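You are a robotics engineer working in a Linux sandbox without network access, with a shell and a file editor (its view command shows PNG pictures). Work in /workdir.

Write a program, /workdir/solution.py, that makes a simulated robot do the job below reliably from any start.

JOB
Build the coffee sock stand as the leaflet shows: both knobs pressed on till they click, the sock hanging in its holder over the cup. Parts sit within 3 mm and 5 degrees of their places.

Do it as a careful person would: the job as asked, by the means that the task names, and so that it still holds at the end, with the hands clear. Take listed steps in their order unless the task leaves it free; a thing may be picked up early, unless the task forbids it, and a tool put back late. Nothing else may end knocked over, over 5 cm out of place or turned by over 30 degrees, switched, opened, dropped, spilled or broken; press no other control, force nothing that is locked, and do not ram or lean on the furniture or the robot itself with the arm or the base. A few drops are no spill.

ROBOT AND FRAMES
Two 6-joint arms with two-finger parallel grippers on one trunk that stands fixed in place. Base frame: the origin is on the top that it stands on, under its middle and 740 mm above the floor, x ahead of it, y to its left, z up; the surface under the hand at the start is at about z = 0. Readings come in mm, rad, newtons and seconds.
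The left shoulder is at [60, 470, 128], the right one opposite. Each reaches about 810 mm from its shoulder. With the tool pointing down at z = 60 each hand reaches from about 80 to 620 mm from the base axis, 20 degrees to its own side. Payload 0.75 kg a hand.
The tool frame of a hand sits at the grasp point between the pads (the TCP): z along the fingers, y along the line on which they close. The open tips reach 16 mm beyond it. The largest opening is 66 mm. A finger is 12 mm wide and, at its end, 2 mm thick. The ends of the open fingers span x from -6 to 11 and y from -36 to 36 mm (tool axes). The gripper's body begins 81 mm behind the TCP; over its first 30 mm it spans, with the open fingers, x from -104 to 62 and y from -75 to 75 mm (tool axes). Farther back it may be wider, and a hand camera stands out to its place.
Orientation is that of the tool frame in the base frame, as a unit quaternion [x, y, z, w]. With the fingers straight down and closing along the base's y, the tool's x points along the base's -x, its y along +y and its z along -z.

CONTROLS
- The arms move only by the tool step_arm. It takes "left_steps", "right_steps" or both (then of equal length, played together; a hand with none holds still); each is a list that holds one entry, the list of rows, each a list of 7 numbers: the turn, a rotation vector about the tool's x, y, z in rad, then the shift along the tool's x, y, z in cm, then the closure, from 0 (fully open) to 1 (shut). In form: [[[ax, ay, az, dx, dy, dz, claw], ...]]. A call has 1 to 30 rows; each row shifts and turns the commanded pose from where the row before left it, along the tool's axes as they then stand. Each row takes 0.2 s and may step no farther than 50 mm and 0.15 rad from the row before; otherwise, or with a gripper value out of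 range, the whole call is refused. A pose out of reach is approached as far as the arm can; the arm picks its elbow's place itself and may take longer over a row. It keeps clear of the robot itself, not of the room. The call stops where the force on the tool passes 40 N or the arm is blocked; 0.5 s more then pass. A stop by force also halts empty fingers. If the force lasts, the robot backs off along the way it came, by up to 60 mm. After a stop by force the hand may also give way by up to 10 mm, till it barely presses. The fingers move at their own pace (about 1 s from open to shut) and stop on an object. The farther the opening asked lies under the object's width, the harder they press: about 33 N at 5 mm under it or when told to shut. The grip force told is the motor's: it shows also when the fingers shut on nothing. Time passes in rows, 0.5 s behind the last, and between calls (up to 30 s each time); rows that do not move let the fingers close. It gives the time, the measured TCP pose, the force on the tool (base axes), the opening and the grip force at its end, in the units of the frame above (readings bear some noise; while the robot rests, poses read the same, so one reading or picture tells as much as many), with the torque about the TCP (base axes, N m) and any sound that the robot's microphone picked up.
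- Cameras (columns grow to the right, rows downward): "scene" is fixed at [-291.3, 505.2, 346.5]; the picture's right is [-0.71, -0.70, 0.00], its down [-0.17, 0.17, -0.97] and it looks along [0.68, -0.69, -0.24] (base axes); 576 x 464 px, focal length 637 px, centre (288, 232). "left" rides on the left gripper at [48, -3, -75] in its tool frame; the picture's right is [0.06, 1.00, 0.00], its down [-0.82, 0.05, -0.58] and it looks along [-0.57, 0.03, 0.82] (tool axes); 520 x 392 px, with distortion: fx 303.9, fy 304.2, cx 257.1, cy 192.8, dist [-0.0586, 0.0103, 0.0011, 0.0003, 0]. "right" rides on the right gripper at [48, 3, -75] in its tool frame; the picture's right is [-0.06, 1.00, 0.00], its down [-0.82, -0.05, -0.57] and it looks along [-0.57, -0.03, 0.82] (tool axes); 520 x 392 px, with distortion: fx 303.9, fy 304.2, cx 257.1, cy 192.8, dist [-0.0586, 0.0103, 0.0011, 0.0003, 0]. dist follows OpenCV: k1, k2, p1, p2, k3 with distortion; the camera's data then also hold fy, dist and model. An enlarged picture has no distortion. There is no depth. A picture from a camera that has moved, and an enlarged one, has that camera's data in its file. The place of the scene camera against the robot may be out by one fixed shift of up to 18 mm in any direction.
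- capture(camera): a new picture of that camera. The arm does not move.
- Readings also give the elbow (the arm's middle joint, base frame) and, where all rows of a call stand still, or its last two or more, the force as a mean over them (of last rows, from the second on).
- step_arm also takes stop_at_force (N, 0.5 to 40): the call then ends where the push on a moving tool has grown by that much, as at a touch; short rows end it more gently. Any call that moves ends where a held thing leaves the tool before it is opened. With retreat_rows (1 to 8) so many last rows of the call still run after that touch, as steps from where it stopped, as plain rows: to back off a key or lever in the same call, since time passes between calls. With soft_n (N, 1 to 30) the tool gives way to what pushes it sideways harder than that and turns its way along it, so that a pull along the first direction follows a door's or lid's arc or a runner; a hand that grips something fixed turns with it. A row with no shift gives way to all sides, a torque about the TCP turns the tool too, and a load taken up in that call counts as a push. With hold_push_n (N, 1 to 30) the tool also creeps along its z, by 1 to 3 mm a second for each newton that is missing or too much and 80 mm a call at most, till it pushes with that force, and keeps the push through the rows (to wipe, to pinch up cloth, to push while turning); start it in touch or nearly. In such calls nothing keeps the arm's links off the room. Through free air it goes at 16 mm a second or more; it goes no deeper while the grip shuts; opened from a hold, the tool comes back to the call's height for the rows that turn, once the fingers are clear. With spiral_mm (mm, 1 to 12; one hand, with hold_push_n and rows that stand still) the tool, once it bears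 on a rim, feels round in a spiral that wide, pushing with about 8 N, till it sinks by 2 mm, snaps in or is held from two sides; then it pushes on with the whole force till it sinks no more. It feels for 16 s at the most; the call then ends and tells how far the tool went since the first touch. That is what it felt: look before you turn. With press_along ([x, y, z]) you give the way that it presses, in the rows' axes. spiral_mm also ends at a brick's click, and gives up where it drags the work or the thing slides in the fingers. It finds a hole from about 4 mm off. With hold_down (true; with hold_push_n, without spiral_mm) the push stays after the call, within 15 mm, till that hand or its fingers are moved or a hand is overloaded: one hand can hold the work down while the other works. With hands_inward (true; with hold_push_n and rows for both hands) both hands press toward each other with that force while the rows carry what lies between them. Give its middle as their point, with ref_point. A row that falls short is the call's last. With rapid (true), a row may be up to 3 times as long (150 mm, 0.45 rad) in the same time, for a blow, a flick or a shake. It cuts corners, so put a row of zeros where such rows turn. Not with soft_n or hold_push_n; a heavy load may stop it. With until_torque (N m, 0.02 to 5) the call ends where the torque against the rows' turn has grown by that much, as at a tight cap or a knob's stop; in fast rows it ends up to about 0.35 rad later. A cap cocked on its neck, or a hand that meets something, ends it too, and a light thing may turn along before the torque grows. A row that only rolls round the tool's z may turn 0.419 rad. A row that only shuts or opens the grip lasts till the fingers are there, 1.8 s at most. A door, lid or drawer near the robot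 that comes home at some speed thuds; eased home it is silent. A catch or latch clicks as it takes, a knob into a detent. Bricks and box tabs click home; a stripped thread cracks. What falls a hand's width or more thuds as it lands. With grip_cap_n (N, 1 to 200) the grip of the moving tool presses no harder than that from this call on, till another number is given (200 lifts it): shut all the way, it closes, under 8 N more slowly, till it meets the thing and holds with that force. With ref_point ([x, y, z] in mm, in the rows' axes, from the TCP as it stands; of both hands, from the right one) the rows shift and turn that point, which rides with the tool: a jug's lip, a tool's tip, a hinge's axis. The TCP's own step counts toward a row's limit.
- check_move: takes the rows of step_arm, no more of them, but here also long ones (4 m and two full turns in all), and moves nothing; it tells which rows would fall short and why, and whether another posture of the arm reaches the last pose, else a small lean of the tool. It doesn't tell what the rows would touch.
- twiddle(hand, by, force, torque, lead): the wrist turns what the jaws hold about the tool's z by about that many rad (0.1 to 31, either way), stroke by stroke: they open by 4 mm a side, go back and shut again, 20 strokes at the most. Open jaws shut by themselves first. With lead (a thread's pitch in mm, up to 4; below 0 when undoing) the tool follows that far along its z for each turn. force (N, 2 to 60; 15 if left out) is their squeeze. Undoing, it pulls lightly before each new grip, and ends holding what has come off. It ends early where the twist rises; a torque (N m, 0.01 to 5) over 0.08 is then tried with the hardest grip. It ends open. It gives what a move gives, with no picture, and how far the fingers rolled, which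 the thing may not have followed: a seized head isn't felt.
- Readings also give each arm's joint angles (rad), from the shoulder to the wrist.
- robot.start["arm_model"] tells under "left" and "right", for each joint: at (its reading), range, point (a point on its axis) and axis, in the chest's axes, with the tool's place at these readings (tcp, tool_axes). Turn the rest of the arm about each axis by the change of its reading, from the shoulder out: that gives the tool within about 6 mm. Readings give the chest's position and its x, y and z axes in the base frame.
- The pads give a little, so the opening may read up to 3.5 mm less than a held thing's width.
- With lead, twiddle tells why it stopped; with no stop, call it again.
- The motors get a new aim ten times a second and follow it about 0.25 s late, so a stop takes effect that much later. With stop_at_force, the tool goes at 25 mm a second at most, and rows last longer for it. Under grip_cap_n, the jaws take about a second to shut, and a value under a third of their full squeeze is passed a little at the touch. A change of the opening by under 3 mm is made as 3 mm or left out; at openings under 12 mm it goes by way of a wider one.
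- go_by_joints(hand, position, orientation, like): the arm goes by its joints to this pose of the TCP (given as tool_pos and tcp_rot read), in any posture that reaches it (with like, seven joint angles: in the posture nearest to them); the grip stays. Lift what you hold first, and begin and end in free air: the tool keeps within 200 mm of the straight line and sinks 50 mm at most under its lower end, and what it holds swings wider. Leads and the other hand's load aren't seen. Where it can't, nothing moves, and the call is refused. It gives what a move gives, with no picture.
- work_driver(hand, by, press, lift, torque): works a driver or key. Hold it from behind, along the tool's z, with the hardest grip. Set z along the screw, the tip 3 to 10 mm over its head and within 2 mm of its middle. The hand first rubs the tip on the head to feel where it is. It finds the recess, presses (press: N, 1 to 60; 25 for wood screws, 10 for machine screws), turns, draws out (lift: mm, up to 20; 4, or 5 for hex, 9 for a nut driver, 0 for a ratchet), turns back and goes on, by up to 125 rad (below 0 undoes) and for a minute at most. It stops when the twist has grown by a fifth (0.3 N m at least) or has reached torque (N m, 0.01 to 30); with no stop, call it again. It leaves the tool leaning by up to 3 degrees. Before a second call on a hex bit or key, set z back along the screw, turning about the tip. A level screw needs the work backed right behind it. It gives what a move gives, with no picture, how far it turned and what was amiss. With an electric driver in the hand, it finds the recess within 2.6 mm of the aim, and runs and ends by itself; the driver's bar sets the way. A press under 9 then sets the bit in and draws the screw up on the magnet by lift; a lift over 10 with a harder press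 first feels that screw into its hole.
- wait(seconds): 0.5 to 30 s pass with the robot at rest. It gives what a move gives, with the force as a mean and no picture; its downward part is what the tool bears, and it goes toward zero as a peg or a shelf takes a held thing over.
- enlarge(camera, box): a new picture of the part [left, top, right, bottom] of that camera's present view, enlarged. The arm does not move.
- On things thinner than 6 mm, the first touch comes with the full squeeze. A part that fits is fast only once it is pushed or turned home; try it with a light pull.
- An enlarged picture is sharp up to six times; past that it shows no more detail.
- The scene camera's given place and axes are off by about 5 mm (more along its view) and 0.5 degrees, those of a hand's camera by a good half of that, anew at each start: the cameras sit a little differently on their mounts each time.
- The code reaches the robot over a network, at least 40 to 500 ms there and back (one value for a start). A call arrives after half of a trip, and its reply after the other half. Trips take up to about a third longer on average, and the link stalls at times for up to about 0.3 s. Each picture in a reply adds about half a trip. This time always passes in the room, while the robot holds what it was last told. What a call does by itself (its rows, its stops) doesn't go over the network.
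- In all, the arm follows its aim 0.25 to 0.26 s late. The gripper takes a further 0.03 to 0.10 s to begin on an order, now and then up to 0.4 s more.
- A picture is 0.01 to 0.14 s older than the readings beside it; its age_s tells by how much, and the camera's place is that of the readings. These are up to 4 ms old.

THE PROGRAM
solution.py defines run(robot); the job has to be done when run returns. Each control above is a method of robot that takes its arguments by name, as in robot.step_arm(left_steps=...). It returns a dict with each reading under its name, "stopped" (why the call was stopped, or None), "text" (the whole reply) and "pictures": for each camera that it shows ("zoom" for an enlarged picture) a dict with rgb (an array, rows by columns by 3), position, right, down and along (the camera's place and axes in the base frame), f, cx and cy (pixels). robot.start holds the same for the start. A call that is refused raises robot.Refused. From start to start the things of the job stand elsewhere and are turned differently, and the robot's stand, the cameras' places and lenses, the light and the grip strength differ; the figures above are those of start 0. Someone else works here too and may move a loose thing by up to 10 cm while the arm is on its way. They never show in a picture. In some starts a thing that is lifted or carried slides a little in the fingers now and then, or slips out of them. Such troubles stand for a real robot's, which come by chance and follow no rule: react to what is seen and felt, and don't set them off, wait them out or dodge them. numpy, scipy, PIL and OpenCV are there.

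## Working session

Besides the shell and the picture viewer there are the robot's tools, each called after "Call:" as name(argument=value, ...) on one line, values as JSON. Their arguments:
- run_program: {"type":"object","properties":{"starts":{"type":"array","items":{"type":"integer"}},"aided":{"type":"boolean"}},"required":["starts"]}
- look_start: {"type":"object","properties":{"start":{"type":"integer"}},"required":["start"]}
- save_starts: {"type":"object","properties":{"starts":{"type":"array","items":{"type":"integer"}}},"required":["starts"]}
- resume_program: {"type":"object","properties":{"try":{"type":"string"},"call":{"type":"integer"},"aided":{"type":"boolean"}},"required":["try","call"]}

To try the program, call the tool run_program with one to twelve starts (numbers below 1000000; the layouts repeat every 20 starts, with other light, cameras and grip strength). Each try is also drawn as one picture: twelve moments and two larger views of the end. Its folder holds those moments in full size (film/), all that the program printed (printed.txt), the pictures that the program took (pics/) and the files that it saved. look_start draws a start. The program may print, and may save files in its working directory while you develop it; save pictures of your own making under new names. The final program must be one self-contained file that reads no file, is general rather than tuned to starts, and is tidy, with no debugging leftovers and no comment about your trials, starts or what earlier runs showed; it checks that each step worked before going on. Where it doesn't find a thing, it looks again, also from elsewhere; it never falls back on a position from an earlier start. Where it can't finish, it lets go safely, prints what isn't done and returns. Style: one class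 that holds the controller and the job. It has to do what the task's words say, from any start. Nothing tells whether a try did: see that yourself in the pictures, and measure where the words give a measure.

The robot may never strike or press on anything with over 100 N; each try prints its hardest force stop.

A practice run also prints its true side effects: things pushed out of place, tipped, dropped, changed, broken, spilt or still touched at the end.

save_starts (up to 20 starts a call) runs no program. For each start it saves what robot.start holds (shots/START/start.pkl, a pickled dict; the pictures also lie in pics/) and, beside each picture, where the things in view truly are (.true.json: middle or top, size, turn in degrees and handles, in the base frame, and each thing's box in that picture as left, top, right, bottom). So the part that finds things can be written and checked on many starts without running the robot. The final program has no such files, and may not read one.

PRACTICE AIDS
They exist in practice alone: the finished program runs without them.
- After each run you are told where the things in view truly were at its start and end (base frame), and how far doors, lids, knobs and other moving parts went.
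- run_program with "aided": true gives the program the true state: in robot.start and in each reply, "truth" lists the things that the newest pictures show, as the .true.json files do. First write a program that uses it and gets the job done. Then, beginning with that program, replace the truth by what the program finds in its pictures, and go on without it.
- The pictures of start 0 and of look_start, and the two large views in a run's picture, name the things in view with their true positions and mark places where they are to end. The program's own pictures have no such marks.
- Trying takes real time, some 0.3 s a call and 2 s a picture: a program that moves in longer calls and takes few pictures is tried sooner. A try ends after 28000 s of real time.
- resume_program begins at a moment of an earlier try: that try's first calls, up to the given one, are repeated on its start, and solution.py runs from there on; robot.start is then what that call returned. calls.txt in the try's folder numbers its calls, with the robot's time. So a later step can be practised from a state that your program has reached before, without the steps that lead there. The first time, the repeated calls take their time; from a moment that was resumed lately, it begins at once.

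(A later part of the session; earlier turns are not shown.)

```bash
cd /workdir/work; cat src/30_vision.py src/40_arm.py
```

```text
# ---------------------------------------------------------------------------
# Pictures
# ---------------------------------------------------------------------------

# Each paint's redness, blueness, range of brightness, and the spreads of the first two.
TINTS = np.zeros((16, 6))
TINTS[:] = (0.0, 0.0, 0.0, 6.0, 1.0, 1.0)
TINTS[ORANGE] = (0.68, -0.88, 3.7, 4.9, 0.10, 0.26)
TINTS[BLUE] = (-0.30, 0.40, 3.6, 5.0, 0.17, 0.16)
TINTS[YELLOW] = (0.31, -1.22, 3.9, 5.3, 0.10, 0.22)
TINTS[BROWN] = (0.68, -0.74, 3.5, 4.6, 0.10, 0.20)
TINTS[SIDE] = (0.82, -0.62, 3.5, 4.7, 0.16, 0.20)
TINTS[DARK] = (0.45, -0.30, 2.4, 3.3, 0.35, 0.28)
TINTS[RED] = (0.94, -0.52, 3.7, 4.9, 0.13, 0.17)
TINTS[CLOTH] = (0.15, -0.21, 4.5, 5.5, 0.07, 0.08)
TINTS[ENAMEL] = (-0.15, 0.36, 3.7, 5.0, 0.13, 0.15)
TINTS[LINING] = (0.16, -0.15, 2.4, 5.3, 0.10, 0.10)
TINTS[STEEL] = (0.11, -0.12, 3.3, 4.9, 0.10, 0.10)
TINTS[BOARD] = (0.05, -0.17, 4.1, 5.2, 0.07, 0.07)
TINTS[BLACK] = (0.14, -0.11, 2.8, 4.15, 0.08, 0.07)
TINTS[GREY] = (0.12, -0.10, 2.6, 4.7, 0.08, 0.07)
TINTS[TAN] = (0.45, -0.58, 3.8, 4.8, 0.10, 0.14)


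def camera_pose(picture):
    left, _, right = np.linalg.svd(np.column_stack([picture[k] for k in ("right", "down", "along")]))
    return pose(picture["position"], left @ right)


def make_view(picture, frame=None):
    frame = camera_pose(picture) if frame is None else frame
    rgb = cv2.GaussianBlur(np.asarray(picture["rgb"], np.float32), (0, 0), 0.6)
    return Bag(frame=frame, eye=frame[:3, 3],
               focal=np.array([picture["f"], picture.get("fy", picture["f"])], float),
               centre=np.array([picture["cx"], picture["cy"]], float) - 0.5,
               lens=np.array(picture.get("dist", np.zeros(5)), float), rgb=rgb,
               size=np.array(rgb.shape[1::-1]), maps={})


def project(view, points):
    """Pixel of each point; what is behind the camera or far to its side lands outside."""
    local = (np.asarray(points, float) - view.eye) @ view.frame[:3, :3]
    depth = np.maximum(local[..., 2], 1e-3)
    x, y = np.clip(local[..., 0] / depth, -2, 2), np.clip(local[..., 1] / depth, -2, 2)
    k1, k2, p1, p2, k3 = view.lens
    rr = x * x + y * y
    swell = 1 + rr * (k1 + rr * (k2 + rr * k3))
    bent = np.stack([x * swell + 2 * p1 * x * y + p2 * (rr + 2 * x * x),
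                     y * swell + 2 * p2 * x * y + p1 * (rr + 2 * y * y)], -1)
    return bent * view.focal + view.centre


def rays_at(view, pixels):
    flat = (np.reshape(pixels, (-1, 1, 2)) - view.centre) / view.focal
    flat = cv2.undistortPoints(flat, np.eye(3), view.lens)[:, 0]
    return unit(np.column_stack([flat, np.ones(len(flat))]) @ view.frame[:3, :3].T)


def inside(view, pixels, margin=0):
    return np.all((pixels >= margin) & (pixels <= view.size - 1 - margin), -1)


def sample(image, pixels):
    pixels = np.asarray(pixels, np.float32)
    return cv2.remap(image, pixels[..., 0], pixels[..., 1], cv2.INTER_LINEAR,
                     borderMode=cv2.BORDER_REPLICATE)


def tint(rgb):
    """Redness against green, blueness against green, and brightness, all logarithmic."""
    log = np.log(rgb + 12.0)
    return np.stack([log[..., 0] - log[..., 1], log[..., 2] - log[..., 1], log.mean(-1)], -1)


def unlikeness(tints, paint):
    """How many spreads each tint lies from a paint; brightness counts only outside its range."""
    red, blue, dim, bright, red_spread, blue_spread = np.moveaxis(TINTS[paint], -1, 0)
    light = (tints[..., 2] - np.clip(tints[..., 2], dim, bright)) / 0.15
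    return np.sqrt(((tints[..., 0] - red) / red_spread) ** 2
                   + ((tints[..., 1] - blue) / blue_spread) ** 2 + light ** 2)


def likeness(tints, paint):
    return 1 / (1 + (unlikeness(tints, paint) / 2) ** 4)


def visible_edges(view, shape, frame, others, spacing, margin=4):
    """The edge points of a shape that this view shows, with the paints on their two sides."""
    distance = np.linalg.norm(frame[:3, 3] - view.eye)
    points, tangents = shape_edges(shape, frame, view.eye, max(spacing * distance / view.focal[0], 1.0))
    pixels = project(view, points)
    keep = inside(view, pixels, margin)
    points, tangents, pixels = points[keep], tangents[keep], pixels[keep]
    reach = np.linalg.norm(points - view.eye, axis=1)
    across = unit(np.cross(tangents, points - view.eye))
    step = across * np.clip(1.2 * reach / view.focal[0], 0.45, 0.9)[:, None]
    sides = np.vstack([points - step, points + step])
    rays = unit(sides - view.eye)
    depth, paint = cast([(shape, frame)], view.eye, rays)
    depth, paint = depth.reshape(2, -1) - reach, paint.reshape(2, -1)
    along = unit(project(view, points + 0.1 * tangents) - pixels)
    normal = along[:, ::-1] * [1, -1]
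    normal *= np.sign(np.sum(normal * (project(view, points + step) - pixels), 1))[:, None]
    keep = (depth.max(0) > -3) & (np.abs(depth.min(0) + 5) < 10) & (paint[0] != paint[1])
    keep[keep] = cast(others, view.eye, unit(points[keep] - view.eye))[0] > reach[keep] - 2.5
    return Bag(points=points[keep], pixels=pixels[keep], normal=normal[keep], paint=paint[:, keep])


def match_edges(view, edges, reach):
    """For each edge point: how far along its normal the picture shows that edge, how well,
    and whether the black robot hides the place."""
    offsets = np.arange(-reach - 3, reach + 4, dtype=float)
    line = edges.pixels[:, None] + offsets[None, :, None] * edges.normal[:, None]
    sideways = edges.normal[:, None, ::-1] * [1, -1]
    colour = sum(sample(view.rgb, line + s * sideways) for s in (-1.2, 0, 1.2)) / 3
    tints = tint(colour)
    sides = (tints[:, :-6] + tints[:, 1:-5]) / 2, (tints[:, 5:-1] + tints[:, 6:]) / 2
    fitting, leaning, black = 1.0, 0.0, [likeness(side, BLACK) for side in sides]
    for paint, own, other, dark in zip(edges.paint, sides, sides[::-1], black):
        known = (paint != NONE)[:, None]
        off = unlikeness(own, paint[:, None])
        fitting = fitting * np.where(known, 1 / (1 + (off / 3) ** 4), 1 - 0.5 * dark)
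        leaning = leaning + known * (unlikeness(other, paint[:, None]) - off)
    fitting = 0.1 + 0.9 * fitting * np.clip(0.3 + 0.7 * leaning, 0, 1)
    change = (tints[:, 2:] - tints[:, :-2]) * [1, 1, 0.5]
    slope = np.linalg.norm(change, axis=-1)
    mid, low, high = slope[:, 2:-2], slope[:, 1:-3], slope[:, 3:-1]
    score = fitting * mid / (mid + 0.15) * (mid >= low) * (mid >= high) * inside(view, line[:, 3:-3], 2)
    best = (score * np.exp(-0.5 * (offsets[3:-3] / reach) ** 2)).argmax(1)
    rows = np.arange(len(best))
    near = colour[rows[:, None], best[:, None] + np.arange(7)]
    level = near[:, 1:-1].mean(1) + 12
    way = (near[:, 5] - near[:, 1]) / level
    way = (way - 0.7 * way.mean(1, keepdims=True)) / level
    steep = np.einsum("nsc,nc->ns", near[:, 2:] - near[:, :-2], way)
    peak = 1 + steep[:, 1:4].argmax(1)
    low, mid, high = (steep[rows, peak + k] for k in (-1, 0, 1))
    fine = peak - 2 + np.clip(0.5 * (high - low) / np.maximum(2 * mid - low - high, 1e-9), -0.5, 0.5)
    hidden = np.minimum(black[0][:, reach], black[1][:, reach]) > 0.5
    return offsets[3 + best] + fine, score[rows, best], hidden


def slide_shape(view, shape, frame, others, reach):
    """Slides a shape's outline over the picture, up to reach mm, to where its paints fit best."""
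    per_mm = view.focal[0] / np.linalg.norm(frame[:3, 3] - view.eye)
    edges = visible_edges(view, shape, frame, others, 6.0, -reach * per_mm / 2)
    if len(edges.points) < 8:
        return 0.0, frame
    stride = max(1.5, reach * per_mm / 20)
    steps = stride * np.arange(-int(reach * per_mm / stride), int(reach * per_mm / stride) + 1)
    shifts = np.stack(np.meshgrid(steps, steps), -1).reshape(-1, 2)
    total = np.zeros(len(shifts))
    gap = max(2.0, stride) * edges.normal
    for paint in np.setdiff1d(edges.paint, [NONE]):
        if paint not in view.maps:
            view.maps[paint] = cv2.GaussianBlur(likeness(tint(view.rgb), paint).astype(np.float32), (0, 0), 1)
        for side, sign in ((0, -1), (1, 1)):
            mine = edges.paint[side] == paint
            if mine.any():
                own, other = (sample(view.maps[paint], (edges.pixels + s * gap)[mine, None] + shifts)
                              for s in (sign, -sign))
                total += np.maximum(own - other, -0.2).sum(0)
    best = total.argmax()
    middle = edges.pixels.mean(0)
    rays = rays_at(view, [middle, middle + shifts[best]])
    return total[best] / np.sum(edges.paint != NONE), turned(frame, turn_between(*rays), view.eye)


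def edge_slopes(view, points, normal, pivot):
    """How far each edge point moves along its normal for a turn about the pivot and a shift."""
    pixels = project(view, points)
    by_shift = np.column_stack([np.sum((project(view, points + 0.01 * axis) - pixels) * normal, 1)
                                for axis in np.eye(3)]) / 0.01
    return np.hstack([np.cross(points - pivot, by_shift), by_shift])


def fit_shape(views, shape, guess, others=(), slack=10.0, lean=6.0, spin=10.0):
    """Moves a shape from the guess till its edges lie on those in the views.

    slack (mm), lean and spin (degrees) say how far off the guess may be. A seventh unknown
    lets the outline be a little fatter or thinner than the model's."""
    frame, fat, search = guess, 0.0, slack
    prior = np.array([*np.radians([lean, lean, spin]), slack, slack, slack, 0.2]) ** -2.0
    for _ in range(12):
        found, finest = [], True
        for view in views:
            edges = visible_edges(view, shape, frame, others, 4.0)
            if len(edges.points):
                per_mm = view.focal[0] / np.linalg.norm(edges.points - view.eye, axis=1)
                edges.view, edges.grain = view, np.maximum(1.0, 0.45 * per_mm)
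                edges.outward = per_mm * np.diff((edges.paint == NONE).astype(float), axis=0)[0]
                edges.slopes = np.column_stack([edge_slopes(view, edges.points, edges.normal, frame[:3, 3]),
                                                edges.outward]) / edges.grain[:, None]
                least = 3 * np.median(edges.grain)
                edges.reach = int(np.clip(search * np.median(per_mm), least, 60))
                finest &= edges.reach <= least
                offset, edges.score, edges.hidden = match_edges(view, edges, edges.reach)
                edges.seen = edges.pixels + offset[:, None] * edges.normal
                found.append(edges)
        if not found:
            return Bag(pose=guess, support=0.0, count=0, found=found)
        start = frame
        for width in (1.0, 0.6, 0.35, 0.25, 0.25):
            for e in found:
                pixels = project(e.view, carry(frame @ inverse(start), e.points))
                e.miss = (np.sum((e.seen - pixels) * e.normal, 1) - fat * e.outward) / e.grain
                e.weight = e.score / (1 + (e.miss / np.maximum(width * e.reach / e.grain, 1.0)) ** 2) ** 2
            slopes, miss, weight = (np.concatenate([vars(e)[key] for e in found]) for key in ("slopes", "miss", "weight"))
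            drift = np.array([*turn_vector(frame @ inverse(guess)), *(frame[:3, 3] - guess[:3, 3]), fat])
            normal_matrix = slopes.T @ (slopes * weight[:, None]) + np.diag(prior)
            move = np.linalg.solve(normal_matrix, slopes.T @ (weight * miss) - drift * prior)
            frame, fat = shifted(turned(frame, move[:3], frame[:3, 3]), move[3:6]), fat + move[6]
        moved = max(np.abs(carry(frame @ inverse(start), e.points) - e.points).max() for e in found)
        if finest and moved < 0.1:
            break
        search = min(search, max(0.55 * search, moved))
    good = (np.abs(miss) < 1.2) & (np.concatenate([e.score for e in found]) > 0.15)
    shown = good | ~np.concatenate([e.hidden for e in found])
    telling = np.abs(slopes[:, :3] @ frame[:3, 2]) > 12 * np.linalg.norm(slopes[:, 3:6], axis=1)
    support = min(good.sum() / max(1, shown.sum()), (np.sum(good & telling) + 5) / (np.sum(shown & telling) + 5))
    return Bag(pose=frame, support=support, count=int(good.sum()), cover=np.linalg.inv(normal_matrix)[:6, :6],
               found=found, good=good, fat=fat)


# ---------------------------------------------------------------------------
# The arms. Angles: waist, shoulder, elbow, forearm roll, wrist pitch, hand roll
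# ---------------------------------------------------------------------------

HANDS = ("left", "right")
JOINTS = [0, 1, 3, 4, 5, 6]     # the entries of the robot's joint lists that are in use


def make_arm(start, hand):
    model = start["arm_model"][hand]
    chest = pose(start["chest position"], np.transpose(start["chest axes"]))
    points = carry(chest, np.array(model["point"])[JOINTS])
    tool = chest @ pose(model["tcp"], np.transpose(model["tool_axes"]))
    arm = Bag(shoulder=points[1], upper=np.linalg.norm(points[2] - points[1]),
              fore=np.linalg.norm(points[4] - points[2]), hand=np.linalg.norm(tool[:3, 3] - points[4]))
    angles = arm_angles(arm, tool)
    sense = np.sign(np.sum(chain(arm, angles).axes * np.array(model["axis"])[JOINTS], 1))
    ends = angles + sense * (np.array(model["range"]).T - model["at"])[:, JOINTS]
    arm.low, arm.high = ends.min(0) + 0.1, ends.max(0) - 0.1
    arm.low[[2, 4]] = 0.2, 0.3      # neither the elbow nor the wrist is to straighten
    arm.name, arm.sense, arm.zero = hand, sense, angles - sense * np.array(model["at"])[JOINTS]
    return arm


def chain(arm, angles):
    """The tool's pose, and a point and the axis of each joint."""
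    frame, place, points, axes = np.eye(3), arm.shoulder, [], []
    for angle, axis, length in zip(angles, (2, 1, 1, 0, 1, 0), (0, arm.upper, arm.fore, 0, arm.hand, 0)):
        points.append(place)
        axes.append(frame[:, axis])
        frame = frame @ turn(np.eye(3)[axis] * angle)
        place = place + length * frame[:, 0]
    return Bag(tool=pose(place, frame[:, ::-1] * [-1, 1, 1]), points=np.array(points), axes=np.array(axes))


def arm_angles(arm, tool):
    """The angles that give this tool pose, elbow up; beyond reach the elbow is straight."""
    wrist = tool[:3, 3] - arm.hand * tool[:3, 2] - arm.shoulder
    waist = np.arctan2(wrist[1], wrist[0])
    bend = np.arccos(np.clip((wrist @ wrist - arm.upper ** 2 - arm.fore ** 2) / (2 * arm.upper * arm.fore), -1, 1))
    lift = (np.arctan2(wrist[2], np.hypot(wrist[0], wrist[1]))
            + np.arctan2(arm.fore * np.sin(bend), arm.upper + arm.fore * np.cos(bend)))
    rest = (turn(UP * waist) @ turn([0, bend - lift, 0])).T @ (tool[:3, 2::-1] * [1, 1, -1])
    return np.array([waist, -lift, bend, np.arctan2(rest[1, 0], -rest[2, 0]),
                     np.arccos(np.clip(rest[0, 0], -1, 1)), np.arctan2(rest[0, 1], rest[0, 2])])


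def joint_room(arm, angles):
    """How far the joint that is nearest to its limit is from it; below 0 when out of reach."""
    return min(np.min(angles - arm.low), np.min(arm.high - angles))


def strain(arm, tool):
    """How awkward a tool pose is: joints near their limits, a stretched elbow, a twisted forearm."""
    angles = arm_angles(arm, tool)
    room = np.minimum(angles - arm.low, arm.high - angles)
    if room.min() < 0.03:
        return np.inf
    return (3 * np.sum(np.maximum(1 - room / 0.3, 0) ** 2) + 4 * max(0.0, 1.2 - angles[2]) ** 2
            + 0.7 * angles[3] ** 2 + 0.05 * angles[5] ** 2)


def rows_through(poses, closure):
    """The rows of step_arm that lead from the first pose through the others."""
    steps = [inverse(a) @ b for a, b in zip(poses, poses[1:])]
    return [[*map(float, turn_vector(s)), *map(float, s[:3, 3] / 10), float(closure)] for s in steps]


def twists(axes, points, pivot):
    """Turn and shift at the pivot for a unit turn about each axis through its point."""
    return np.vstack([axes.T, np.cross(axes, pivot - points).T])


def frame_twists(frame, pivot):
    axes = frame[:3, :3]
    return np.hstack([twists(axes.T, frame[:3, 3], pivot), np.vstack([np.zeros((3, 3)), axes])])


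def nudged(frame, change):
    return frame @ pose(change[3:], turn(change[:3]))


LINK_RADII = np.repeat([50.0, 42.0, 38.0], [6, 12, 3])


def link_middles(joints):
    shoulder, elbow, wrist = joints.points[[1, 2, 4]]
    return np.vstack([np.linspace(shoulder, elbow, 6), np.linspace(elbow, wrist, 12),
                      np.linspace(wrist, wrist + 50 * joints.tool[:3, 2], 3)])


def links(joints):
    shoulder, elbow, wrist = joints.points[[1, 2, 4]]
    return [rod(shoulder, elbow, 45, GREY), rod(elbow, wrist + 25 * unit(wrist - elbow), 35, GREY),
            rod(wrist - 25 * joints.tool[:3, 2], wrist + 55 * joints.tool[:3, 2], 32, GREY)]


def shares(length, eased):
    """The shares of a way after each of its rows."""
    even = np.linspace(0, 1, 1 + max(1, int(np.ceil(length))))[1:]
    return (1 - np.cos(np.pi * even)) / 2 if eased else even


def line(start, goal, pace):
    shift, spin = goal[:3, 3] - start[:3, 3], turn_vector(goal @ inverse(start))
    length = max(np.linalg.norm(shift), 300 * np.linalg.norm(spin)) / pace
    return [pose(start[:3, 3] + s * shift, turn(s * spin) @ start[:3, :3]) for s in shares(length, True)]


def sweep(arm, stops, pace, eased=False):
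    """Joint angles along straight lines between the stops, about pace mm apart at the tool."""
    path = []
    for a, b in zip(stops, stops[1:]):
        tools = [chain(arm, angles).tool for angles in np.linspace(a, b, 6)]
        steps = [inverse(p) @ q for p, q in zip(tools, tools[1:])]
        longest = max(max(np.linalg.norm(s[:3, 3]), 310 * np.linalg.norm(turn_vector(s))) for s in steps)
        path += [a + s * (b - a) for s in shares(5 * longest / pace, eased)]
    return path


def ways(arm, start, end):
    """Ways between two postures, the short ones first: straight, raised, drawn in, and at random."""
    yield [start, end]
    detours = []
    for rise in (30, 60, 100, 160):
        for back in (0, 50, 120):
            stops = []
            for angles in (start, (start + end) / 2, end):
                tool = chain(arm, angles).tool
                shift = rise * UP - back * direction(np.degrees(angles[0]))
                stops.append(arm_angles(arm, shifted(tool, shift)))
            detours += [[stops[1]], [stops[0]], [stops[2]], [stops[0], stops[2]]]
    random = np.random.default_rng(0)
    detours += [[start + random.random() * (end - start) + random.normal(0, [0.25, 0.3, 0.3, 0.2, 0.3, 0.4])]
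                for _ in range(60)]
    for stops in detours:
        if min(joint_room(arm, angles) for angles in stops) > 0:
            yield [start, *stops, end]
```

```bash
cd /workdir/work; cat src/50_core.py
```

```text
# ---------------------------------------------------------------------------
# The controller and the job
# ---------------------------------------------------------------------------

FRICTION = np.array([2.0, 9.0, 5.0, 3.0, 3.0, 4.0]) / 1000     # half of each joint's dead band, rad
JERK = np.array([0.9, 3.0, 1.5, 1.5, 1.5, 2.0]) / 1000         # how far off a joint stops, rad
STAND_OFF = 60.0        # from where a hand goes straight for a thing, mm
HOVER = 25.0            # how far a load keeps over what is to take it, mm
OFFSET = np.radians([0.8, 0.8, 0.8, 3.0, 1.5, 3.0])            # how far off a joint may read
WOBBLE = np.radians([0.08, 0.12, 0.12, 0.35, 0.25, 0.35])      # and how much that changes as it moves


class StandBuilder:
    """One Kalman filter holds the errors of both arms' joints and cameras and the poses of all
    things; every look at a thing improves them all. Moves are planned on that model.
    A step that goes wrong raises RuntimeError."""

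    def __init__(self, robot):
        self.robot = robot
        self.cover = np.zeros((0, 0))
        self.things = []
        self.floors, self.fixtures = [(TABLE, np.eye(4))], [(MAST, np.eye(4))]
        self.left, self.right = self.arms = [make_arm(robot.start, hand) for hand in HANDS]
        self.note(robot.start)
        for arm in self.arms:
            picture = robot.start["pictures"][arm.name]
            read = pose(robot.start[f"{arm.name}_tool_pos"],
                        Rotation.from_quat(robot.start[f"{arm.name}_tcp_rot"]).as_matrix())
            arm.mount, arm.lens = inverse(read) @ camera_pose(picture), picture
            arm.aim, arm.side, arm.closure = arm.read.copy(), np.zeros(6), 0.0
            arm.offset, arm.wobble, arm.load = np.zeros(6), np.zeros(6), None
            arm.offset_at, arm.wobble_at = self.claim(OFFSET), self.claim(WOBBLE)
            arm.shoulder_at, arm.mount_at = self.claim([3.0] * 3), self.claim([0.005] * 3 + [2.5] * 3)
            inward = -np.sign(arm.shoulder[1]) * 45
            arm.rest = pose(arm.shoulder + 230 * direction(inward) + 200 * UP, tool_axes(inward, 80))

    # ----- what is known -----

    def claim(self, spreads):
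        """Adds unknowns to the filter and gives their place in it."""
        size = len(self.cover)
        self.cover = block_diag(self.cover, np.diag(np.square(spreads)))
        return slice(size, len(self.cover))

    def add(self, name, frame):
        thing = Bag(name=name, **vars(KINDS[name]), skin=skin(KINDS[name].shape), at=self.claim([0.0] * 6), seat=None)
        self.things.append(thing)
        self.suppose(thing, frame)
        return thing

    def suppose(self, thing, frame, arm=None, slack=20.0, height=1.0, lean=0.3, spin=15.0):
        """Forgets what was seen of a thing and takes it to be about there, in that hand or at rest."""
        thing.arm, thing.pose = arm, inverse(self.tool(arm)) @ frame if arm else frame
        self.cover[thing.at, :] = self.cover[:, thing.at] = 0
        self.loosen(thing, slack, height, lean, spin)

    def loosen(self, thing, slack, height, lean, spin):
        """Allows for a thing having moved by about so much: mm across and up, degrees of lean and spin."""
        frame = self.where(thing)
        back = np.linalg.inv(frame_twists(frame, self.tool(thing.arm)[:3, 3] if thing.arm else frame[:3, 3]))
        own = back * [*np.radians([lean, lean, spin]), slack, slack, height]
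        self.cover[thing.at, thing.at] += own @ own.T

    def angles(self, arm):
        return arm.read + arm.offset + arm.wobble

    def tool(self, arm):
        return chain(arm, self.angles(arm)).tool

    def where(self, thing):
        return self.tool(thing.arm) @ thing.pose if thing.arm else thing.pose

    def outline(self, thing):
        return carry(self.where(thing), thing.skin)

    def other(self, arm):
        return self.right if arm is self.left else self.left

    def slopes(self, arm, thing):
        """How each unknown turns and shifts the thing as this hand's camera sees it."""
        frame = self.where(thing)
        pivot, slopes = frame[:3, 3], np.zeros((6, len(self.cover)))
        if thing.at:
            slopes[:, thing.at] = frame_twists(frame, pivot)
        slopes[:, arm.mount_at] = -frame_twists(self.tool(arm) @ arm.mount, pivot)
        for mover, sign in ((arm, -1), (thing.arm, 1)):
            if mover:
                joints = chain(mover, self.angles(mover))
                for at in (mover.offset_at, mover.wobble_at):
                    slopes[:, at] += sign * twists(joints.axes, joints.points, pivot)
                slopes[3:, mover.shoulder_at] += sign * np.eye(3)
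        return slopes

    def learn(self, arm, thing, fit):
        """Takes a fit into the filter, unless it lies too far from what was expected."""
        frame, slopes = self.where(thing), self.slopes(arm, thing)
        middle = np.vstack([edges.points for edges in fit.found]).mean(0)
        sight = middle - (self.tool(arm) @ arm.mount)[:3, 3]
        lever = frame_twists(pose(middle), frame[:3, 3])
        bias = block_diag(np.eye(3) * 0.004 ** 2, np.eye(3) * 0.15 ** 2 + np.outer(sight, sight) * 0.007 ** 2)
        miss = np.concatenate([turn_vector(fit.pose @ inverse(frame)), fit.pose[:3, 3] - frame[:3, 3]])
        spread = slopes @ self.cover @ slopes.T + fit.cover + lever @ bias @ lever.T
        fit.surprise, fit.off = miss @ np.linalg.solve(spread, miss), miss
        if fit.surprise > 35:
            return False
        gain = np.linalg.solve(spread, slopes @ self.cover).T
        self.cover = self.cover - gain @ spread @ gain.T
        change = gain @ miss
        for each in self.arms:
            each.offset = each.offset + change[each.offset_at]
            each.wobble = each.wobble + change[each.wobble_at]
            each.shoulder = each.shoulder + change[each.shoulder_at]
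            each.mount = nudged(each.mount, change[each.mount_at])
        for each in self.things:
            each.pose = nudged(each.pose, change[each.at])
        return True

    def shake(self, arm, amount):
        """Lets the changing part of an arm's errors fade from memory."""
        kept, at = np.exp(-amount), arm.wobble_at
        arm.wobble = arm.wobble * kept
        self.cover[at, :] *= kept
        self.cover[:, at] *= kept
        self.cover[at, at] += np.diag((1 - kept ** 2) * WOBBLE ** 2)

    def bodies(self, but=()):
        """Shape and pose of all that stands on the floors, except these things and arms."""
        skipped = {id(each) for each in but}
        bodies = self.fixtures + [(each.shape, self.where(each)) for each in self.things if id(each) not in skipped]
        for arm in self.arms:
            if id(arm) not in skipped:
                joints = chain(arm, self.angles(arm))
                bodies += [(PALM + fingers(arm.width), joints.tool), (links(joints), np.eye(4))]
        return bodies

    # ----- looking -----

    def picture(self, arm, points=None):
        """A picture from the hand's camera, enlarged on these points where that gains anything."""
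        if points is not None:
            whole = make_view(arm.lens, self.tool(arm) @ arm.mount)
            pixels = np.clip(project(whole, points), 0, whole.size)
            sharpest = whole.focal[0] / np.linalg.norm(points.mean(0) - whole.eye) / 3.5
            size = whole.size * max(1 / 6, sharpest, *((np.ptp(pixels, axis=0) + 10) / whole.size))
            if size[0] < 0.8 * whole.size[0]:
                corner = np.clip((pixels.min(0) + pixels.max(0) - size) / 2, 0.5, whole.size - size - 0.5)
                box = [float(v) for v in (*corner, *(corner + size))]
                return self.robot.enlarge(camera=arm.name, box=box)["pictures"]["zoom"]
        return self.robot.capture(camera=arm.name)["pictures"][arm.name]

    def doubt(self, arm, thing):
        """How far the thing may lean, be turned and be shifted from where this camera expects it."""
        slopes = self.slopes(arm, thing)
        spread = 3 * np.sqrt(np.diag(slopes @ self.cover @ slopes.T))
        return Bag(lean=np.degrees(spread[:2].max()) + 1, spin=np.degrees(spread[2]) + 1, slack=spread[3:].max() + 1)

    def measure(self, arm, thing, pictures, needed=0.45):
        """Fits a thing in pictures that this hand has just taken; true if it is there."""
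        views = [make_view(picture, self.tool(arm) @ arm.mount) for picture in pictures]
        others = self.bodies([thing] if thing.at else self.arms)
        doubt, guess = self.doubt(arm, thing), self.where(thing)
        fit = fit_shape(views, thing.shape, guess, others, min(doubt.slack, 6), doubt.lean, doubt.spin)
        if doubt.slack > 4 and fit.support < 0.8:
            guess = slide_shape(views[0], thing.shape, guess, others, min(doubt.slack, 60))[1]
            guess = fit_shape(views, thing.shape, guess, others, 6, doubt.lean, doubt.spin).pose
            second = fit_shape(views, thing.shape, guess, others, min(doubt.slack, 6), doubt.lean, doubt.spin)
            fit = max(fit, second, key=lambda each: each.support * each.count)
        fit.views, self.fit = views, fit
        return fit.support > needed and fit.count > 20 and self.learn(arm, thing, fit)

    def follow(self, arm, thing, pictures):
        """Measures a thing; if it is not where it was, allows for its having moved a little."""
        if self.measure(arm, thing, pictures):
            return True
        known = self.cover.copy()
        self.loosen(thing, *((4, 4, 6, 6) if thing.arm else (6, 1, 1, 6)))
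        if self.measure(arm, thing, pictures, 0.6):
            return True
        self.cover = known
        return False

    def look(self, arm, thing):
        """Takes an enlarged picture of a thing and measures it."""
        points = around(self.outline(thing)[:, None], self.doubt(arm, thing).slack + 5).reshape(-1, 3)
        return self.follow(arm, thing, [self.picture(arm, points)])

    def measure_fingers(self, arm, picture):
        """The fingers in a picture tell how the camera sits on the hand."""
        own = Bag(name="fingers", shape=fingers(arm.width), pose=np.eye(4), arm=arm, at=None)
        return self.measure(arm, own, [picture])

    # ----- moving -----

    def note(self, reply):
        for arm in self.arms:
            arm.read = arm.zero + arm.sense * np.array(reply[f"{arm.name}_joint angles"])[JOINTS]
            arm.width = max(reply[f"{arm.name}_gripper_width"], 0.0)
            arm.force = np.array(reply[f"{arm.name}_contact_force"], float)
        self.reply = reply

    def send(self, arm, aims, **options):
        """Runs the arm through these aims for its joints."""
        for first in range(0, len(aims), 30):
            part, before = aims[first:first + 30], arm.read
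            rows = rows_through([chain(arm, aim).tool for aim in (arm.aim, *part)], arm.closure)
            self.note(self.robot.step_arm(**{f"{arm.name}_steps": [rows]}, **options))
            self.shake(arm, 0.02 + 2 * np.linalg.norm(arm.read - before))
            arm.aim = part[-1]
            if self.reply["stopped"]:
                arm.aim, arm.side = arm.read.copy(), np.zeros(6)
                raise RuntimeError(f"the {arm.name} arm was stopped: {self.reply['stopped']}")

    def steer(self, arm, path):
        """Follows a path of true joint angles, each joint's aim leading by its friction."""
        aims, aim, last = [], arm.aim, self.angles(arm)
        for angles in path:
            side = np.clip(arm.side + (angles - last) / 0.0015, -1, 1)
            aim = aim + angles - last + FRICTION * (side - arm.side)
            aims.append(aim)
            last, arm.side = angles, side
        self.send(arm, aims + aims[-1:])

    def glide(self, arm, goal, pace=15.0):
        """Moves the tool on a straight line, by about pace mm a row."""
        path = [arm_angles(arm, frame) for frame in line(self.tool(arm), goal, pace)]
        if min(joint_room(arm, angles) for angles in path) < -0.09:
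            raise RuntimeError(f"the {arm.name} hand does not reach there")
        self.steer(arm, path)

    def settle(self, arm, goal, points=((0, 0, 0),), hovering=False):
        """Brings these points of the tool to their places at the goal, by as few joints as will do,
        for each one sticks and slips. A hovering tool is only lined up for its shoulder to lower it."""
        for _ in range(10):
            now = self.angles(arm)
            angles = np.where(np.arange(6) == 1, arm_angles(arm, goal), now) if hovering else now
            joints = chain(arm, angles)
            spots, share = carry(joints.tool, points), len(points) ** -0.5
            miss = np.concatenate([share * (carry(goal, points) - spots).ravel(),
                                   30 * turn_vector(goal @ inverse(joints.tool))])
            slopes = np.vstack([*(share * twists(joints.axes, joints.points, spot)[3:] for spot in spots),
                                30 * joints.axes.T])
            moves = []
            for used in (list(each) for count in range(7) for each in combinations(range(6), count)):
                move = np.zeros(6)
                move[used] = np.linalg.lstsq(slopes[:, used], miss, rcond=None)[0]
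                left, move[1] = miss - slopes @ move, 0 if hovering else move[1]
                jerk = JERK * (move != 0) + 0.2 * FRICTION * (move * arm.side < 0)
                moves.append((left @ left + np.sum((slopes * jerk) ** 2), move))
            move = min(moves, key=lambda each: each[0])[1]
            if not move.any():
                return
            self.steer(arm, sweep(arm, [now, now + move], 6.0))

    def sink(self, arm, depth, spare):
        """Lowers the tool by its shoulder alone, the aim running ahead by spare mm at most."""
        bottom = self.tool(arm)[2, 3] - depth
        while depth > 1 and spare > 0:
            now, step = self.angles(arm), min(depth + 0.5, 6.0)
            lever = np.linalg.norm((self.tool(arm)[:3, 3] - arm.shoulder)[:2])
            self.steer(arm, [now + np.eye(6)[1] * share * step / lever for share in (0.33, 0.67, 1)])
            spare -= step - (depth - (self.tool(arm)[2, 3] - bottom))
            depth = self.tool(arm)[2, 3] - bottom

    def relax(self, arm):
        """Takes back whatever push the arm has built up."""
        lead = np.clip(arm.aim - arm.read, -FRICTION, FRICTION)
        arm.side = lead / FRICTION
        self.send(arm, list(np.linspace(arm.aim, arm.read + lead, 4)[1:]))

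    def set_width(self, arm, width):
        arm.closure = float(np.clip(1 - width / OPEN_WIDTH, 0, 1))
        self.send(arm, [arm.aim] * 7)

    def gaps(self, arm, path, width=None, load=None, but=()):
        """The least gaps of the arm, with a load (thing, pose in the hand), to the floors and to all else."""
        points = skin(PALM + fingers(arm.width if width is None else width))
        margins = np.clip(0.1 * (5 - points[:, 2]), 0, 8)
        if load:
            points = np.vstack([points, carry(load[1], load[0].skin)])
            margins, but = np.concatenate([margins, np.zeros(len(load[0].skin))]), [*but, load[0]]
        swept = []
        for angles in path:
            joints = chain(arm, angles)
            swept += [carry(joints.tool, points), link_middles(joints)]
        swept, margins = np.vstack(swept), np.tile(np.concatenate([margins, LINK_RADII]), len(path))
        return [min(np.min(distances(shape, frame, swept) - margins) for shape, frame in bodies)
                for bodies in (self.floors, self.bodies([arm, *but]))]

    def travel(self, arm, goal):
        """Takes the tool to a pose by a way that keeps clear of everything."""
        load = (arm.load, arm.load.pose) if arm.load else None
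        start, end = self.angles(arm), arm_angles(arm, goal)
        needed = min(21.0, *self.gaps(arm, [start, end], load=load)) - 1
        for share in (1.0, 0.5):
            for stops in ways(arm, start, end):
                if min(self.gaps(arm, sweep(arm, stops, 20.0), load=load)) >= min(needed, share * needed):
                    return self.steer(arm, sweep(arm, stops, 25.0, eased=True))
        raise RuntimeError(f"the {arm.name} arm finds no free way")

    def take_view(self, arm, points, but=(), distance=230.0, dip=50.0, aside=0.0, keep_off=20.0):
        """Brings the hand's camera to where it sees these points about so."""
        spot, points = (points.min(0) + points.max(0)) / 2, points[::1 + len(points) // 60]
        ahead = heading(spot - arm.shoulder) + aside
        others, best = self.bodies([arm, *but]), (np.inf, None)
        choices = [(abs(aside) / 60 + abs(steeper) / 20 + 2 * np.log(farther), aside, steeper, farther)
                   for aside in range(-120, 121, 15) for steeper in (0, -10, 10, -20, 20) for farther in (1, 1.2, 1.5)]
        for cost, aside, steeper, farther in sorted(choices):
            if cost >= best[0]:
                break
            axes = tool_axes(ahead + aside, dip + steeper + 27)
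            eye = spot - distance * farther * direction(ahead + aside, dip + steeper)
            tool = pose(eye - axes @ arm.mount[:3, 3], axes)
            angles = arm_angles(arm, tool)
            if joint_room(arm, angles) < 0.05:
                continue
            depth = cast([*others, (fingers(arm.width), tool)], eye, unit(points - eye))[0]
            cost += 5 * np.mean(depth < np.linalg.norm(points - eye, axis=1) - 3)
            if cost < best[0] and min(self.gaps(arm, [angles])) > keep_off:
                best = cost, tool
        if best[1] is None:
            raise RuntimeError(f"the {arm.name} hand finds no place to look from")
        self.travel(arm, best[1])
```

```bash
cd /workdir/work; cat src/70_hands.py src/80_job.py; echo ------; cat harness.py; echo ------; cat x_base.py
```

```text
    # ----- taking and setting down -----

    def plan(self, thing, start, goals, arms=None, entry=0.0):
        """The easiest arm, grasp and goal for taking a thing from the start to one of the goals."""
        known = {}

        def once(rate, arm, tool, rise):
            key = (rate, arm.name, rise, (tool.round(2) + 0.0).tobytes())
            if key not in known:
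                known[key] = rate(arm, tool, rise)
            return known[key]

        def stops(tool, rise):
            return [tool, shifted(tool, rise * UP), tool @ pose((0, 0, -STAND_OFF))]

        def effort(arm, tool, rise):
            return strain(arm, tool) + 0.2 * sum(strain(arm, stop) for stop in stops(tool, rise)[1:])

        def risk(arm, tool, rise):
            path = [arm_angles(arm, stop) for stop in (*stops(tool, rise), tool @ pose((0, 0, -STAND_OFF / 2)))]
            floor, rest = self.gaps(arm, path, thing.opening, but=[thing, self.other(arm)])
            return np.inf if min(floor, rest) < 0.3 else 6 * max(0.0, 1 - rest / 15) ** 2

        choices = []
        for arm in arms or self.arms:
            for hold in thing.grasps:
                take = (arm, start @ hold.pose, thing.lift)
                if once(effort, *take) < np.inf:
                    for goal in goals:
                        put = (arm, goal @ hold.pose, entry + HOVER)
                        choices.append((hold.cost + 0.6 * once(effort, *take) + once(effort, *put), take, put, hold, goal))
        best = Bag(cost=np.inf)
        for cost, take, put, hold, goal in sorted(choices, key=lambda each: each[0]):
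            if cost >= best.cost:
                break
            cost += once(risk, *take)
            if cost < best.cost and cost + once(risk, *put) < best.cost:
                best = Bag(cost=cost + once(risk, *put), arm=take[0], hold=hold.pose, goal=goal)
        return best

    def take(self, arm, thing, hold):
        """Grips a thing and lifts it free."""
        self.set_width(arm, thing.opening)
        expected = thing.pose
        self.travel(arm, thing.pose @ hold @ pose((0, 0, -STAND_OFF)))
        if not self.look(arm, thing) or np.abs(self.outline(thing) - carry(expected, thing.skin)).max() > 15:
            raise RuntimeError(f"the {thing.name} is no longer where it was")
        self.glide(arm, thing.pose @ hold @ pose((0, 0, -22)))
        if not self.look(arm, thing):
            raise RuntimeError(f"the {thing.name} is no longer where it was")
        self.settle(arm, thing.pose @ hold @ pose((0, 0, -18)))
        self.glide(arm, thing.pose @ hold @ pose((0, 0, -2)), 5)
        self.settle(arm, thing.pose @ hold)
        self.set_width(arm, 0)
        if abs(arm.width - thing.width) > 4:
            raise RuntimeError(f"the fingers missed the {thing.name}")
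        self.relax(arm)
        held = inverse(self.tool(arm)) @ thing.pose
        held[1, 3] -= carry(held, hold[:3, 3])[1]
        self.suppose(thing, self.tool(arm) @ held, arm, slack=1.5, height=1.5, lean=2, spin=3)
        arm.load, top = thing, shifted(self.tool(arm), thing.lift * UP)
        self.glide(arm, top, 8)
        if self.tool(arm)[2, 3] < top[2, 3] - 5:
            self.glide(arm, top, 8)
        self.check_hold(arm)

    def check_hold(self, arm):
        """Measures how the load sits in the hand."""
        thing = arm.load
        if abs(arm.width - thing.width) > 7:
            raise RuntimeError(f"the {thing.name} has slipped out of the fingers")
        self.loosen(thing, 0.3, 0.3, 0.3, 0.3)
        return self.look(arm, thing)

    def let_go(self, arm, frame):
        """Opens the fingers on a load that now rests there, and draws the hand back."""
        thing, arm.load = arm.load, None
        self.relax(arm)
        self.suppose(thing, frame, slack=1.5, height=1.0, lean=0.7, spin=3)
        self.set_width(arm, thing.opening)
        self.glide(arm, self.tool(arm) @ pose((0, 0, -STAND_OFF)), 10)

    # ----- the job -----

    def place(self, seat):
        """Where a part is to rest: its place on the base, shifted as the parts under it are."""
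        base = upright(self.base.pose)
        goal = base @ seat.pose
        for under in seat.on:
            if under.seat:
                level = UP * (seat.pose[2, 3] - under.seat.pose[2, 3])
                goal = shifted(goal, (carry(under.pose, level) - carry(base @ under.seat.pose, level)) / len(seat.on))
        return goal

    def misfit(self, thing, seat):
        """How far a thing is beside and over its place (mm), and how far it leans and is turned (degrees)."""
        off = inverse(self.place(seat)) @ self.where(thing)
        spin = 0.0 if thing.spins is AROUND else abs(wrap(yaw_of(off), 360 / len(thing.spins)))
        return Bag(beside=np.hypot(off[0, 3], off[1, 3]), over=off[2, 3], lean=tilt_of(off), spin=spin)

    def watch(self, arm, things, points):
        picture = self.picture(arm, points)
        return [self.follow(arm, thing, [picture]) for thing in things]

    def seat_load(self, arm, seat, spin):
        """Lines the load up over its place, with the other hand looking on, and lowers it in."""
        thing, eye = arm.load, self.other(arm)

        def goal(height):
            place = self.place(seat) @ pose(yaw=spin)
            return shifted(place, height * UP) @ inverse(thing.pose)

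        def keys():
            return carry(thing.pose, seat.keys)

        def zone():
            return around(carry(self.place(seat), seat.keys)[:, None] + 0.7 * thing.entry * UP, 40).reshape(-1, 3)

        self.travel(arm, goal(thing.entry + HOVER))
        self.check_hold(arm)
        self.take_view(eye, zone(), [thing, *seat.on], seat.distance, seat.dip, keep_off=35)
        for attempt in range(8):
            self.watch(arm, seat.on, None)
            self.watch(eye, [*seat.on, thing], zone())
            self.glide(arm, goal(thing.entry + 9), 5)
            for _ in range(3):
                self.settle(arm, goal(thing.entry), keys(), hovering=True)
                before = carry(self.where(thing), seat.keys)
                self.watch(eye, [thing], zone())
                if np.abs(carry(self.where(thing), seat.keys) - before)[:, :2].max() < 0.5:
                    break
            self.sink(arm, self.misfit(thing, seat).over - thing.entry + 6, 9)
            self.loosen(thing, 0.3, 1.0, 0.3, 0.3)
            self.watch(eye, [thing], zone())
            if self.misfit(thing, seat).over < thing.entry - 3:
                break
            self.relax(arm)
            self.glide(arm, goal(thing.entry + HOVER), 8)
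            self.check_hold(arm)
        else:
            raise RuntimeError(f"the {thing.name} does not go into its place")
        self.glide(arm, goal(1), 4)
        self.sink(arm, self.misfit(thing, seat).over + 1.5, 5)
        self.watch(eye, [thing], zone())
        self.let_go(arm, self.place(seat) @ pose(yaw=spin))
        thing.seat = seat
        self.watch(eye, [thing], zone())
        self.travel(eye, eye.rest)

    def install(self, thing, seat):
        arm = min(self.arms, key=lambda each: np.linalg.norm(thing.pose[:3, 3] - each.shoulder))
        self.take_view(arm, self.outline(thing), [thing])
        self.look(arm, thing)
        goals = [self.place(seat) @ pose(yaw=spin) for spin in thing.spins]
        plan = self.plan(thing, thing.pose, goals, entry=thing.entry)
        if plan.cost == np.inf:
            raise RuntimeError(f"no way to take the {thing.name} to its place")
        spin = yaw_of(inverse(self.place(seat)) @ plan.goal)
        self.take(plan.arm, thing, plan.hold)
        self.seat_load(plan.arm, seat, spin)
        self.travel(plan.arm, plan.arm.rest)

    def seats(self):
        """The leaflet's steps after the base: each part with its place on the base and what it rests on."""
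        def seat(place, on, keys=((0, 0, 0),), yaw=0.0, distance=220.0, dip=35.0):
            return Bag(pose=pose(place, yaw=yaw), on=on, keys=np.array(keys, float), distance=distance, dip=dip)

        top, ends = BASE_TOP + POST_SHOULDER, (SPAN, -SPAN)
        return [*((post, seat((x, 0, BASE_TOP), [self.base], [(0, 0, -TENON)])) for post, x in zip(self.posts, ends)),
                (self.cup, seat((0, 0, BASE_TOP), [self.base], yaw=HANDLE_TURN)),
                (self.holder, seat((0, 0, top), self.posts, [(x, 0, 0) for x in ends], distance=260, dip=25)),
                *((knob, seat((x, 0, top + HOLDER_THICK), [post], distance=200, dip=20))
                  for knob, post, x in zip(self.knobs, self.posts, ends)),
                (self.sock, seat((0, 0, top + HOLDER_THICK), [self.holder], yaw=HANDLE_TURN, distance=260))]
------

# ======================= development harness =======================
import pickle, time, traceback, json
np.set_printoptions(precision=1,suppress=True,linewidth=220)
LOG=open('log.txt','w',buffering=1)
def P(*a): print(*a,file=LOG)
def truth_poses(things):
    out={}
    for t in things or []:
        if 'size' not in t: continue
        c=np.array(t['centre'],float); n=t['name']; y=t['yaw']
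        if n=='sock stand base': out['base']=pose(c-[0,0,18],yaw=y)
        if n=='turned post': out.setdefault('posts',[]).append(pose(c-[0,0,91],yaw=y))
        if n=='post knob': out.setdefault('knobs',[]).append(pose(c-[0,0,13.8],yaw=y))
        if n=='sock holder': out['holder']=pose(c-[0,0,6],yaw=y)
        if n=='little enamel cup': out['cup']=pose(c-[0,0,29]-18.5*direction(y),yaw=y)
        if n=='coffee sock': out['sock']=pose(c+[0,0,39]-33.5*direction(y),yaw=y)
        if n=='post board': out['pboard']=pose(c*[1,1,0],yaw=y)
        if n=='sock board': out['sboard']=pose(c*[1,1,0],yaw=y)
    return out
def fmt(T): return '(%.1f %.1f %.1f) y%.1f t%.1f'%(*T[:3,3],yaw_of(T),tilt_of(T))
class Spy:
    def __init__(s,robot): s.r=robot; s.start=robot.start; s.n=0; s.truth=robot.start.get('truth')
    def __getattr__(s,name):
        def call(**kw):
            r=getattr(s.r,name)(**kw); s.n+=1
            if r.get('truth'): s.truth=r['truth']
            return r
        return call
class Dev(StandBuilder):
    keep=True
    def __init__(s,robot): s.kept=[]; s.sent=[]; super().__init__(Spy(robot))
    def measure(s,arm,thing,pictures,*a,**k):
        t=time.time(); before=s.where(thing); d=s.doubt(arm,thing); ok=super().measure(arm,thing,pictures,*a,**k); f=s.fit
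        tr=[ (x['centre'],x['yaw'],x['tilt']) for x in s.robot.truth or [] if thing.name.split()[0] in x['name'] and 'size' in x and 'board' not in x['name'] and np.linalg.norm(np.array(x['centre'][:2])-s.where(thing)[:2,3])<45 and (thing.name.split()[0]!='post' or 'knob' not in x['name']) and (thing.name!='sock' or 'coffee' in x['name'])]
        off=getattr(f,'off',np.zeros(6))
        P('#%d %s %s %s s%.2f n%d sl%.0f su%.0f'%(s.robot.n,arm.name[0].upper(),thing.name,'ok' if ok else 'FAIL',f.support,f.count,d.slack,getattr(f,'surprise',-1)),np.degrees(off[:3]),off[3:],'->',fmt(s.where(thing)),*['T(%d %d %d %d %d)'%(*c,y,tl) for c,y,tl in tr])
        ims=[]
        for v in f.views:
            im=np.ascontiguousarray(v.rgb[:,:,::-1].clip(0,255).astype('uint8')); i=0
            for e in getattr(f,'found',[]):
                n=len(e.pixels)
                if e.view is v:
                    for p,g in zip(e.pixels,f.good[i:i+n]): cv2.circle(im,tuple((p*16).astype(int)),10,(0,255,0) if g else (255,0,255),-1,cv2.LINE_AA,4)
                i+=n
            ims.append(im)
        cv2.imwrite('m%03d_%s_%s.jpg'%(s.robot.n,arm.name[0],thing.name.replace(' ','')),np.hstack(ims))
        if s.keep: s.kept.append(dict(read={a.name:a.read for a in s.arms},n=s.robot.n,arm=arm.name,name=thing.name,pics=pictures,cam=f.views[0].frame,before=before,fit=f.pose,after=s.where(thing),ok=ok,support=f.support,tool={a.name:s.tool(a) for a in s.arms},width={a.name:a.width for a in s.arms},held=bool(thing.arm)))
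        return ok
    def send(s,arm,aims,**o):
        try: super().send(arm,aims,**o)
        finally:
            r=s.reply; s.sent.append((arm.name,arm.aim.copy(),arm.read.copy(),arm.force.copy(),r[arm.name+'_wrist_torque'],chain(arm,arm.read)))
            extra=[(k,v) for k,v in r.items() if not k.startswith(('left','right','chest','time','truth','pictures','text','stopped'))]
            P('  #%d t%.0f %s %d %s'%(s.robot.n,r['time_s'],arm.name[0],len(aims),'<'.join([f.name for f in traceback.extract_stack()[::-1] if f.name not in('send','steer')][:1])),s.tool(arm)[:3,3],'lag',((arm.aim-arm.read)*1000).round().astype(int),'F',arm.force.round().astype(int),'w',arm.width,extra or '',o or '','STOP '+str(r['stopped']) if r['stopped'] else '')
    def misfit(s,thing,seat):
        m=super().misfit(thing,seat); off=carry(s.where(thing),seat.keys)-carry(s.place(seat),seat.keys)
        P('MISFIT',thing.name,{k:round(float(v),1) for k,v in vars(m).items()},off.ravel()); return m
    def plan(s,thing,*a,**k):
        t=time.time(); p=super().plan(thing,*a,**k)
        if p.cost<np.inf:
            d=lambda T:'az %.0f dip %.0f'%(heading(T[:3,2]),np.degrees(np.arcsin(-T[2,2])))
            P('PLAN',thing.name,p.arm.name,'cost %.1f'%p.cost,d(a[0]@p.hold),arm_angles(p.arm,a[0]@p.hold),d(p.goal@p.hold),arm_angles(p.arm,p.goal@p.hold),'%.1fs'%(time.time()-t))
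        else: P('PLAN',thing.name,'none','%.1fs'%(time.time()-t))
        return p
    def save(s,tag):
        d={k:v for k,v in vars(s).items() if k not in('robot','kept','sent','fit','reply')}
        pickle.dump(d,open('state_%s.pkl'%tag,'wb')); P('=== SAVED',tag,'call',s.robot.n)
    def state(s):
        for a in s.arms: P(a.name,'offset',np.degrees(a.offset),'wob',np.degrees(a.wobble),'sh',a.shoulder,'mount',a.mount[:3,3])
        for t in s.things: P('   ',t.name,fmt(s.where(t)))
    def finish(s):
        s.state()
        pickle.dump(s.sent,open('sent.pkl','wb'))
        if s.keep: pickle.dump(s.kept,open('kept.pkl','wb'))
------
def seed(s):
    T=truth_poses(s.robot.start['truth'])
    if abs(wrap(yaw_of(T['base'])-19))>90: T['base']=T['base']@pose(yaw=180)
    s.base=s.add('base',T['base']); s.posts=[s.add('post',p) for p in sorted(T['posts'],key=lambda p:p[1,3])]; s.knobs=[s.add('knob',p) for p in T['knobs']]
    s.cup=s.add('cup',T['cup']); s.holder=s.add('holder',T['holder']); s.sock=s.add('sock',T['sock'])
    s.boards=[T['pboard'],T['sboard']]
    s.floors+=[(POST_BOARD,T['pboard']),(SOCK_BOARD,T['sboard'])]
    far=max(carry(f,skin(sh))[:,0].max() for sh,f in [*s.floors[1:],(BASE,T['base'])])
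    s.fixtures+=[(CAN,T['sock']),(RAILS,T['holder']),(LEAFLET,pose((far+15,0,0)))]+[(SOCKET,p) for p in T['posts']]
    for t in s.things: s.suppose(t,t.pose,slack=3,spin=5)
    for a in s.arms:
        s.measure_fingers(a,s.robot.start['pictures'][a.name])
    for a in s.arms:
        s.send(a,[arm_angles(a,x) for x in line(s.tool(a),shifted(s.tool(a),UP*40-direction(np.degrees(a.read[0]))*50),15)])
        s.travel(a,a.rest)
    for a in s.arms:
        for daz in (-35,35):
            s.take_view(a,s.outline(s.base),[s.base],270,55,daz)
            p=s.picture(a); s.measure_fingers(a,p); s.measure(a,s.base,[p])
        s.travel(a,a.rest)
    s.state()
def move_base(s):
    b=s.base.pose; lo,hi=s.boards[1][1,3]+110,s.boards[0][1,3]-100; goal_y=(lo+hi)/2
    a=s.left if b[1,3]>0 else s.right
    dyaw=wrap(19-yaw_of(b),180); az=heading(b[:3,3]-a.shoulder)-dyaw/2
    s.set_width(a,28); s.travel(a,pose(b[:3,3]+UP*100+34.3*direction(az+90),tool_axes(az,90))); s.look(a,s.base); b=s.base.pose
    grip=pose(b[:3,3]+UP*(BASE_TOP+16.5)+34.3*direction(az+90),tool_axes(az,90))
    s.glide(a,shifted(grip,UP*10)); s.settle(a,shifted(grip,UP*7)); s.sink(a,s.tool(a)[2,3]-grip[2,3],4); s.set_width(a,0); s.relax(a)
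    s.suppose(s.base,b,a,slack=2,spin=2); s.look(a,s.base)
    for goal in (pose(b[:3,3]+UP*5,b[:3,:3]),pose((235,goal_y,5),b[:3,:3]),pose((235,goal_y,5),yaw=yaw_of(b)+dyaw)):
        s.glide(a,goal@inverse(b)@grip,pace=12); s.suppose(s.base,s.where(s.base),a,slack=3,spin=10,lean=2,height=3); s.look(a,s.base)
    s.glide(a,shifted(s.tool(a),-UP*4))
    s.relax(a); s.suppose(s.base,pose(s.where(s.base)[:3,3]*[1,1,0],yaw=yaw_of(s.where(s.base))),slack=5,spin=5)
    s.set_width(a,28); s.glide(a,shifted(s.tool(a),UP*70)); s.look(a,s.base); s.set_width(a,66); s.travel(a,a.rest)
def run(robot):
    s=Dev(robot)
    try:
        seed(s); move_base(s); s.steps=s.seats()
        for i,(t,seat) in enumerate(s.steps):
            s.save(i); s.install(t,seat)
    except Exception: P(traceback.format_exc()); print(traceback.format_exc()[-400:])
    s.finish()
```

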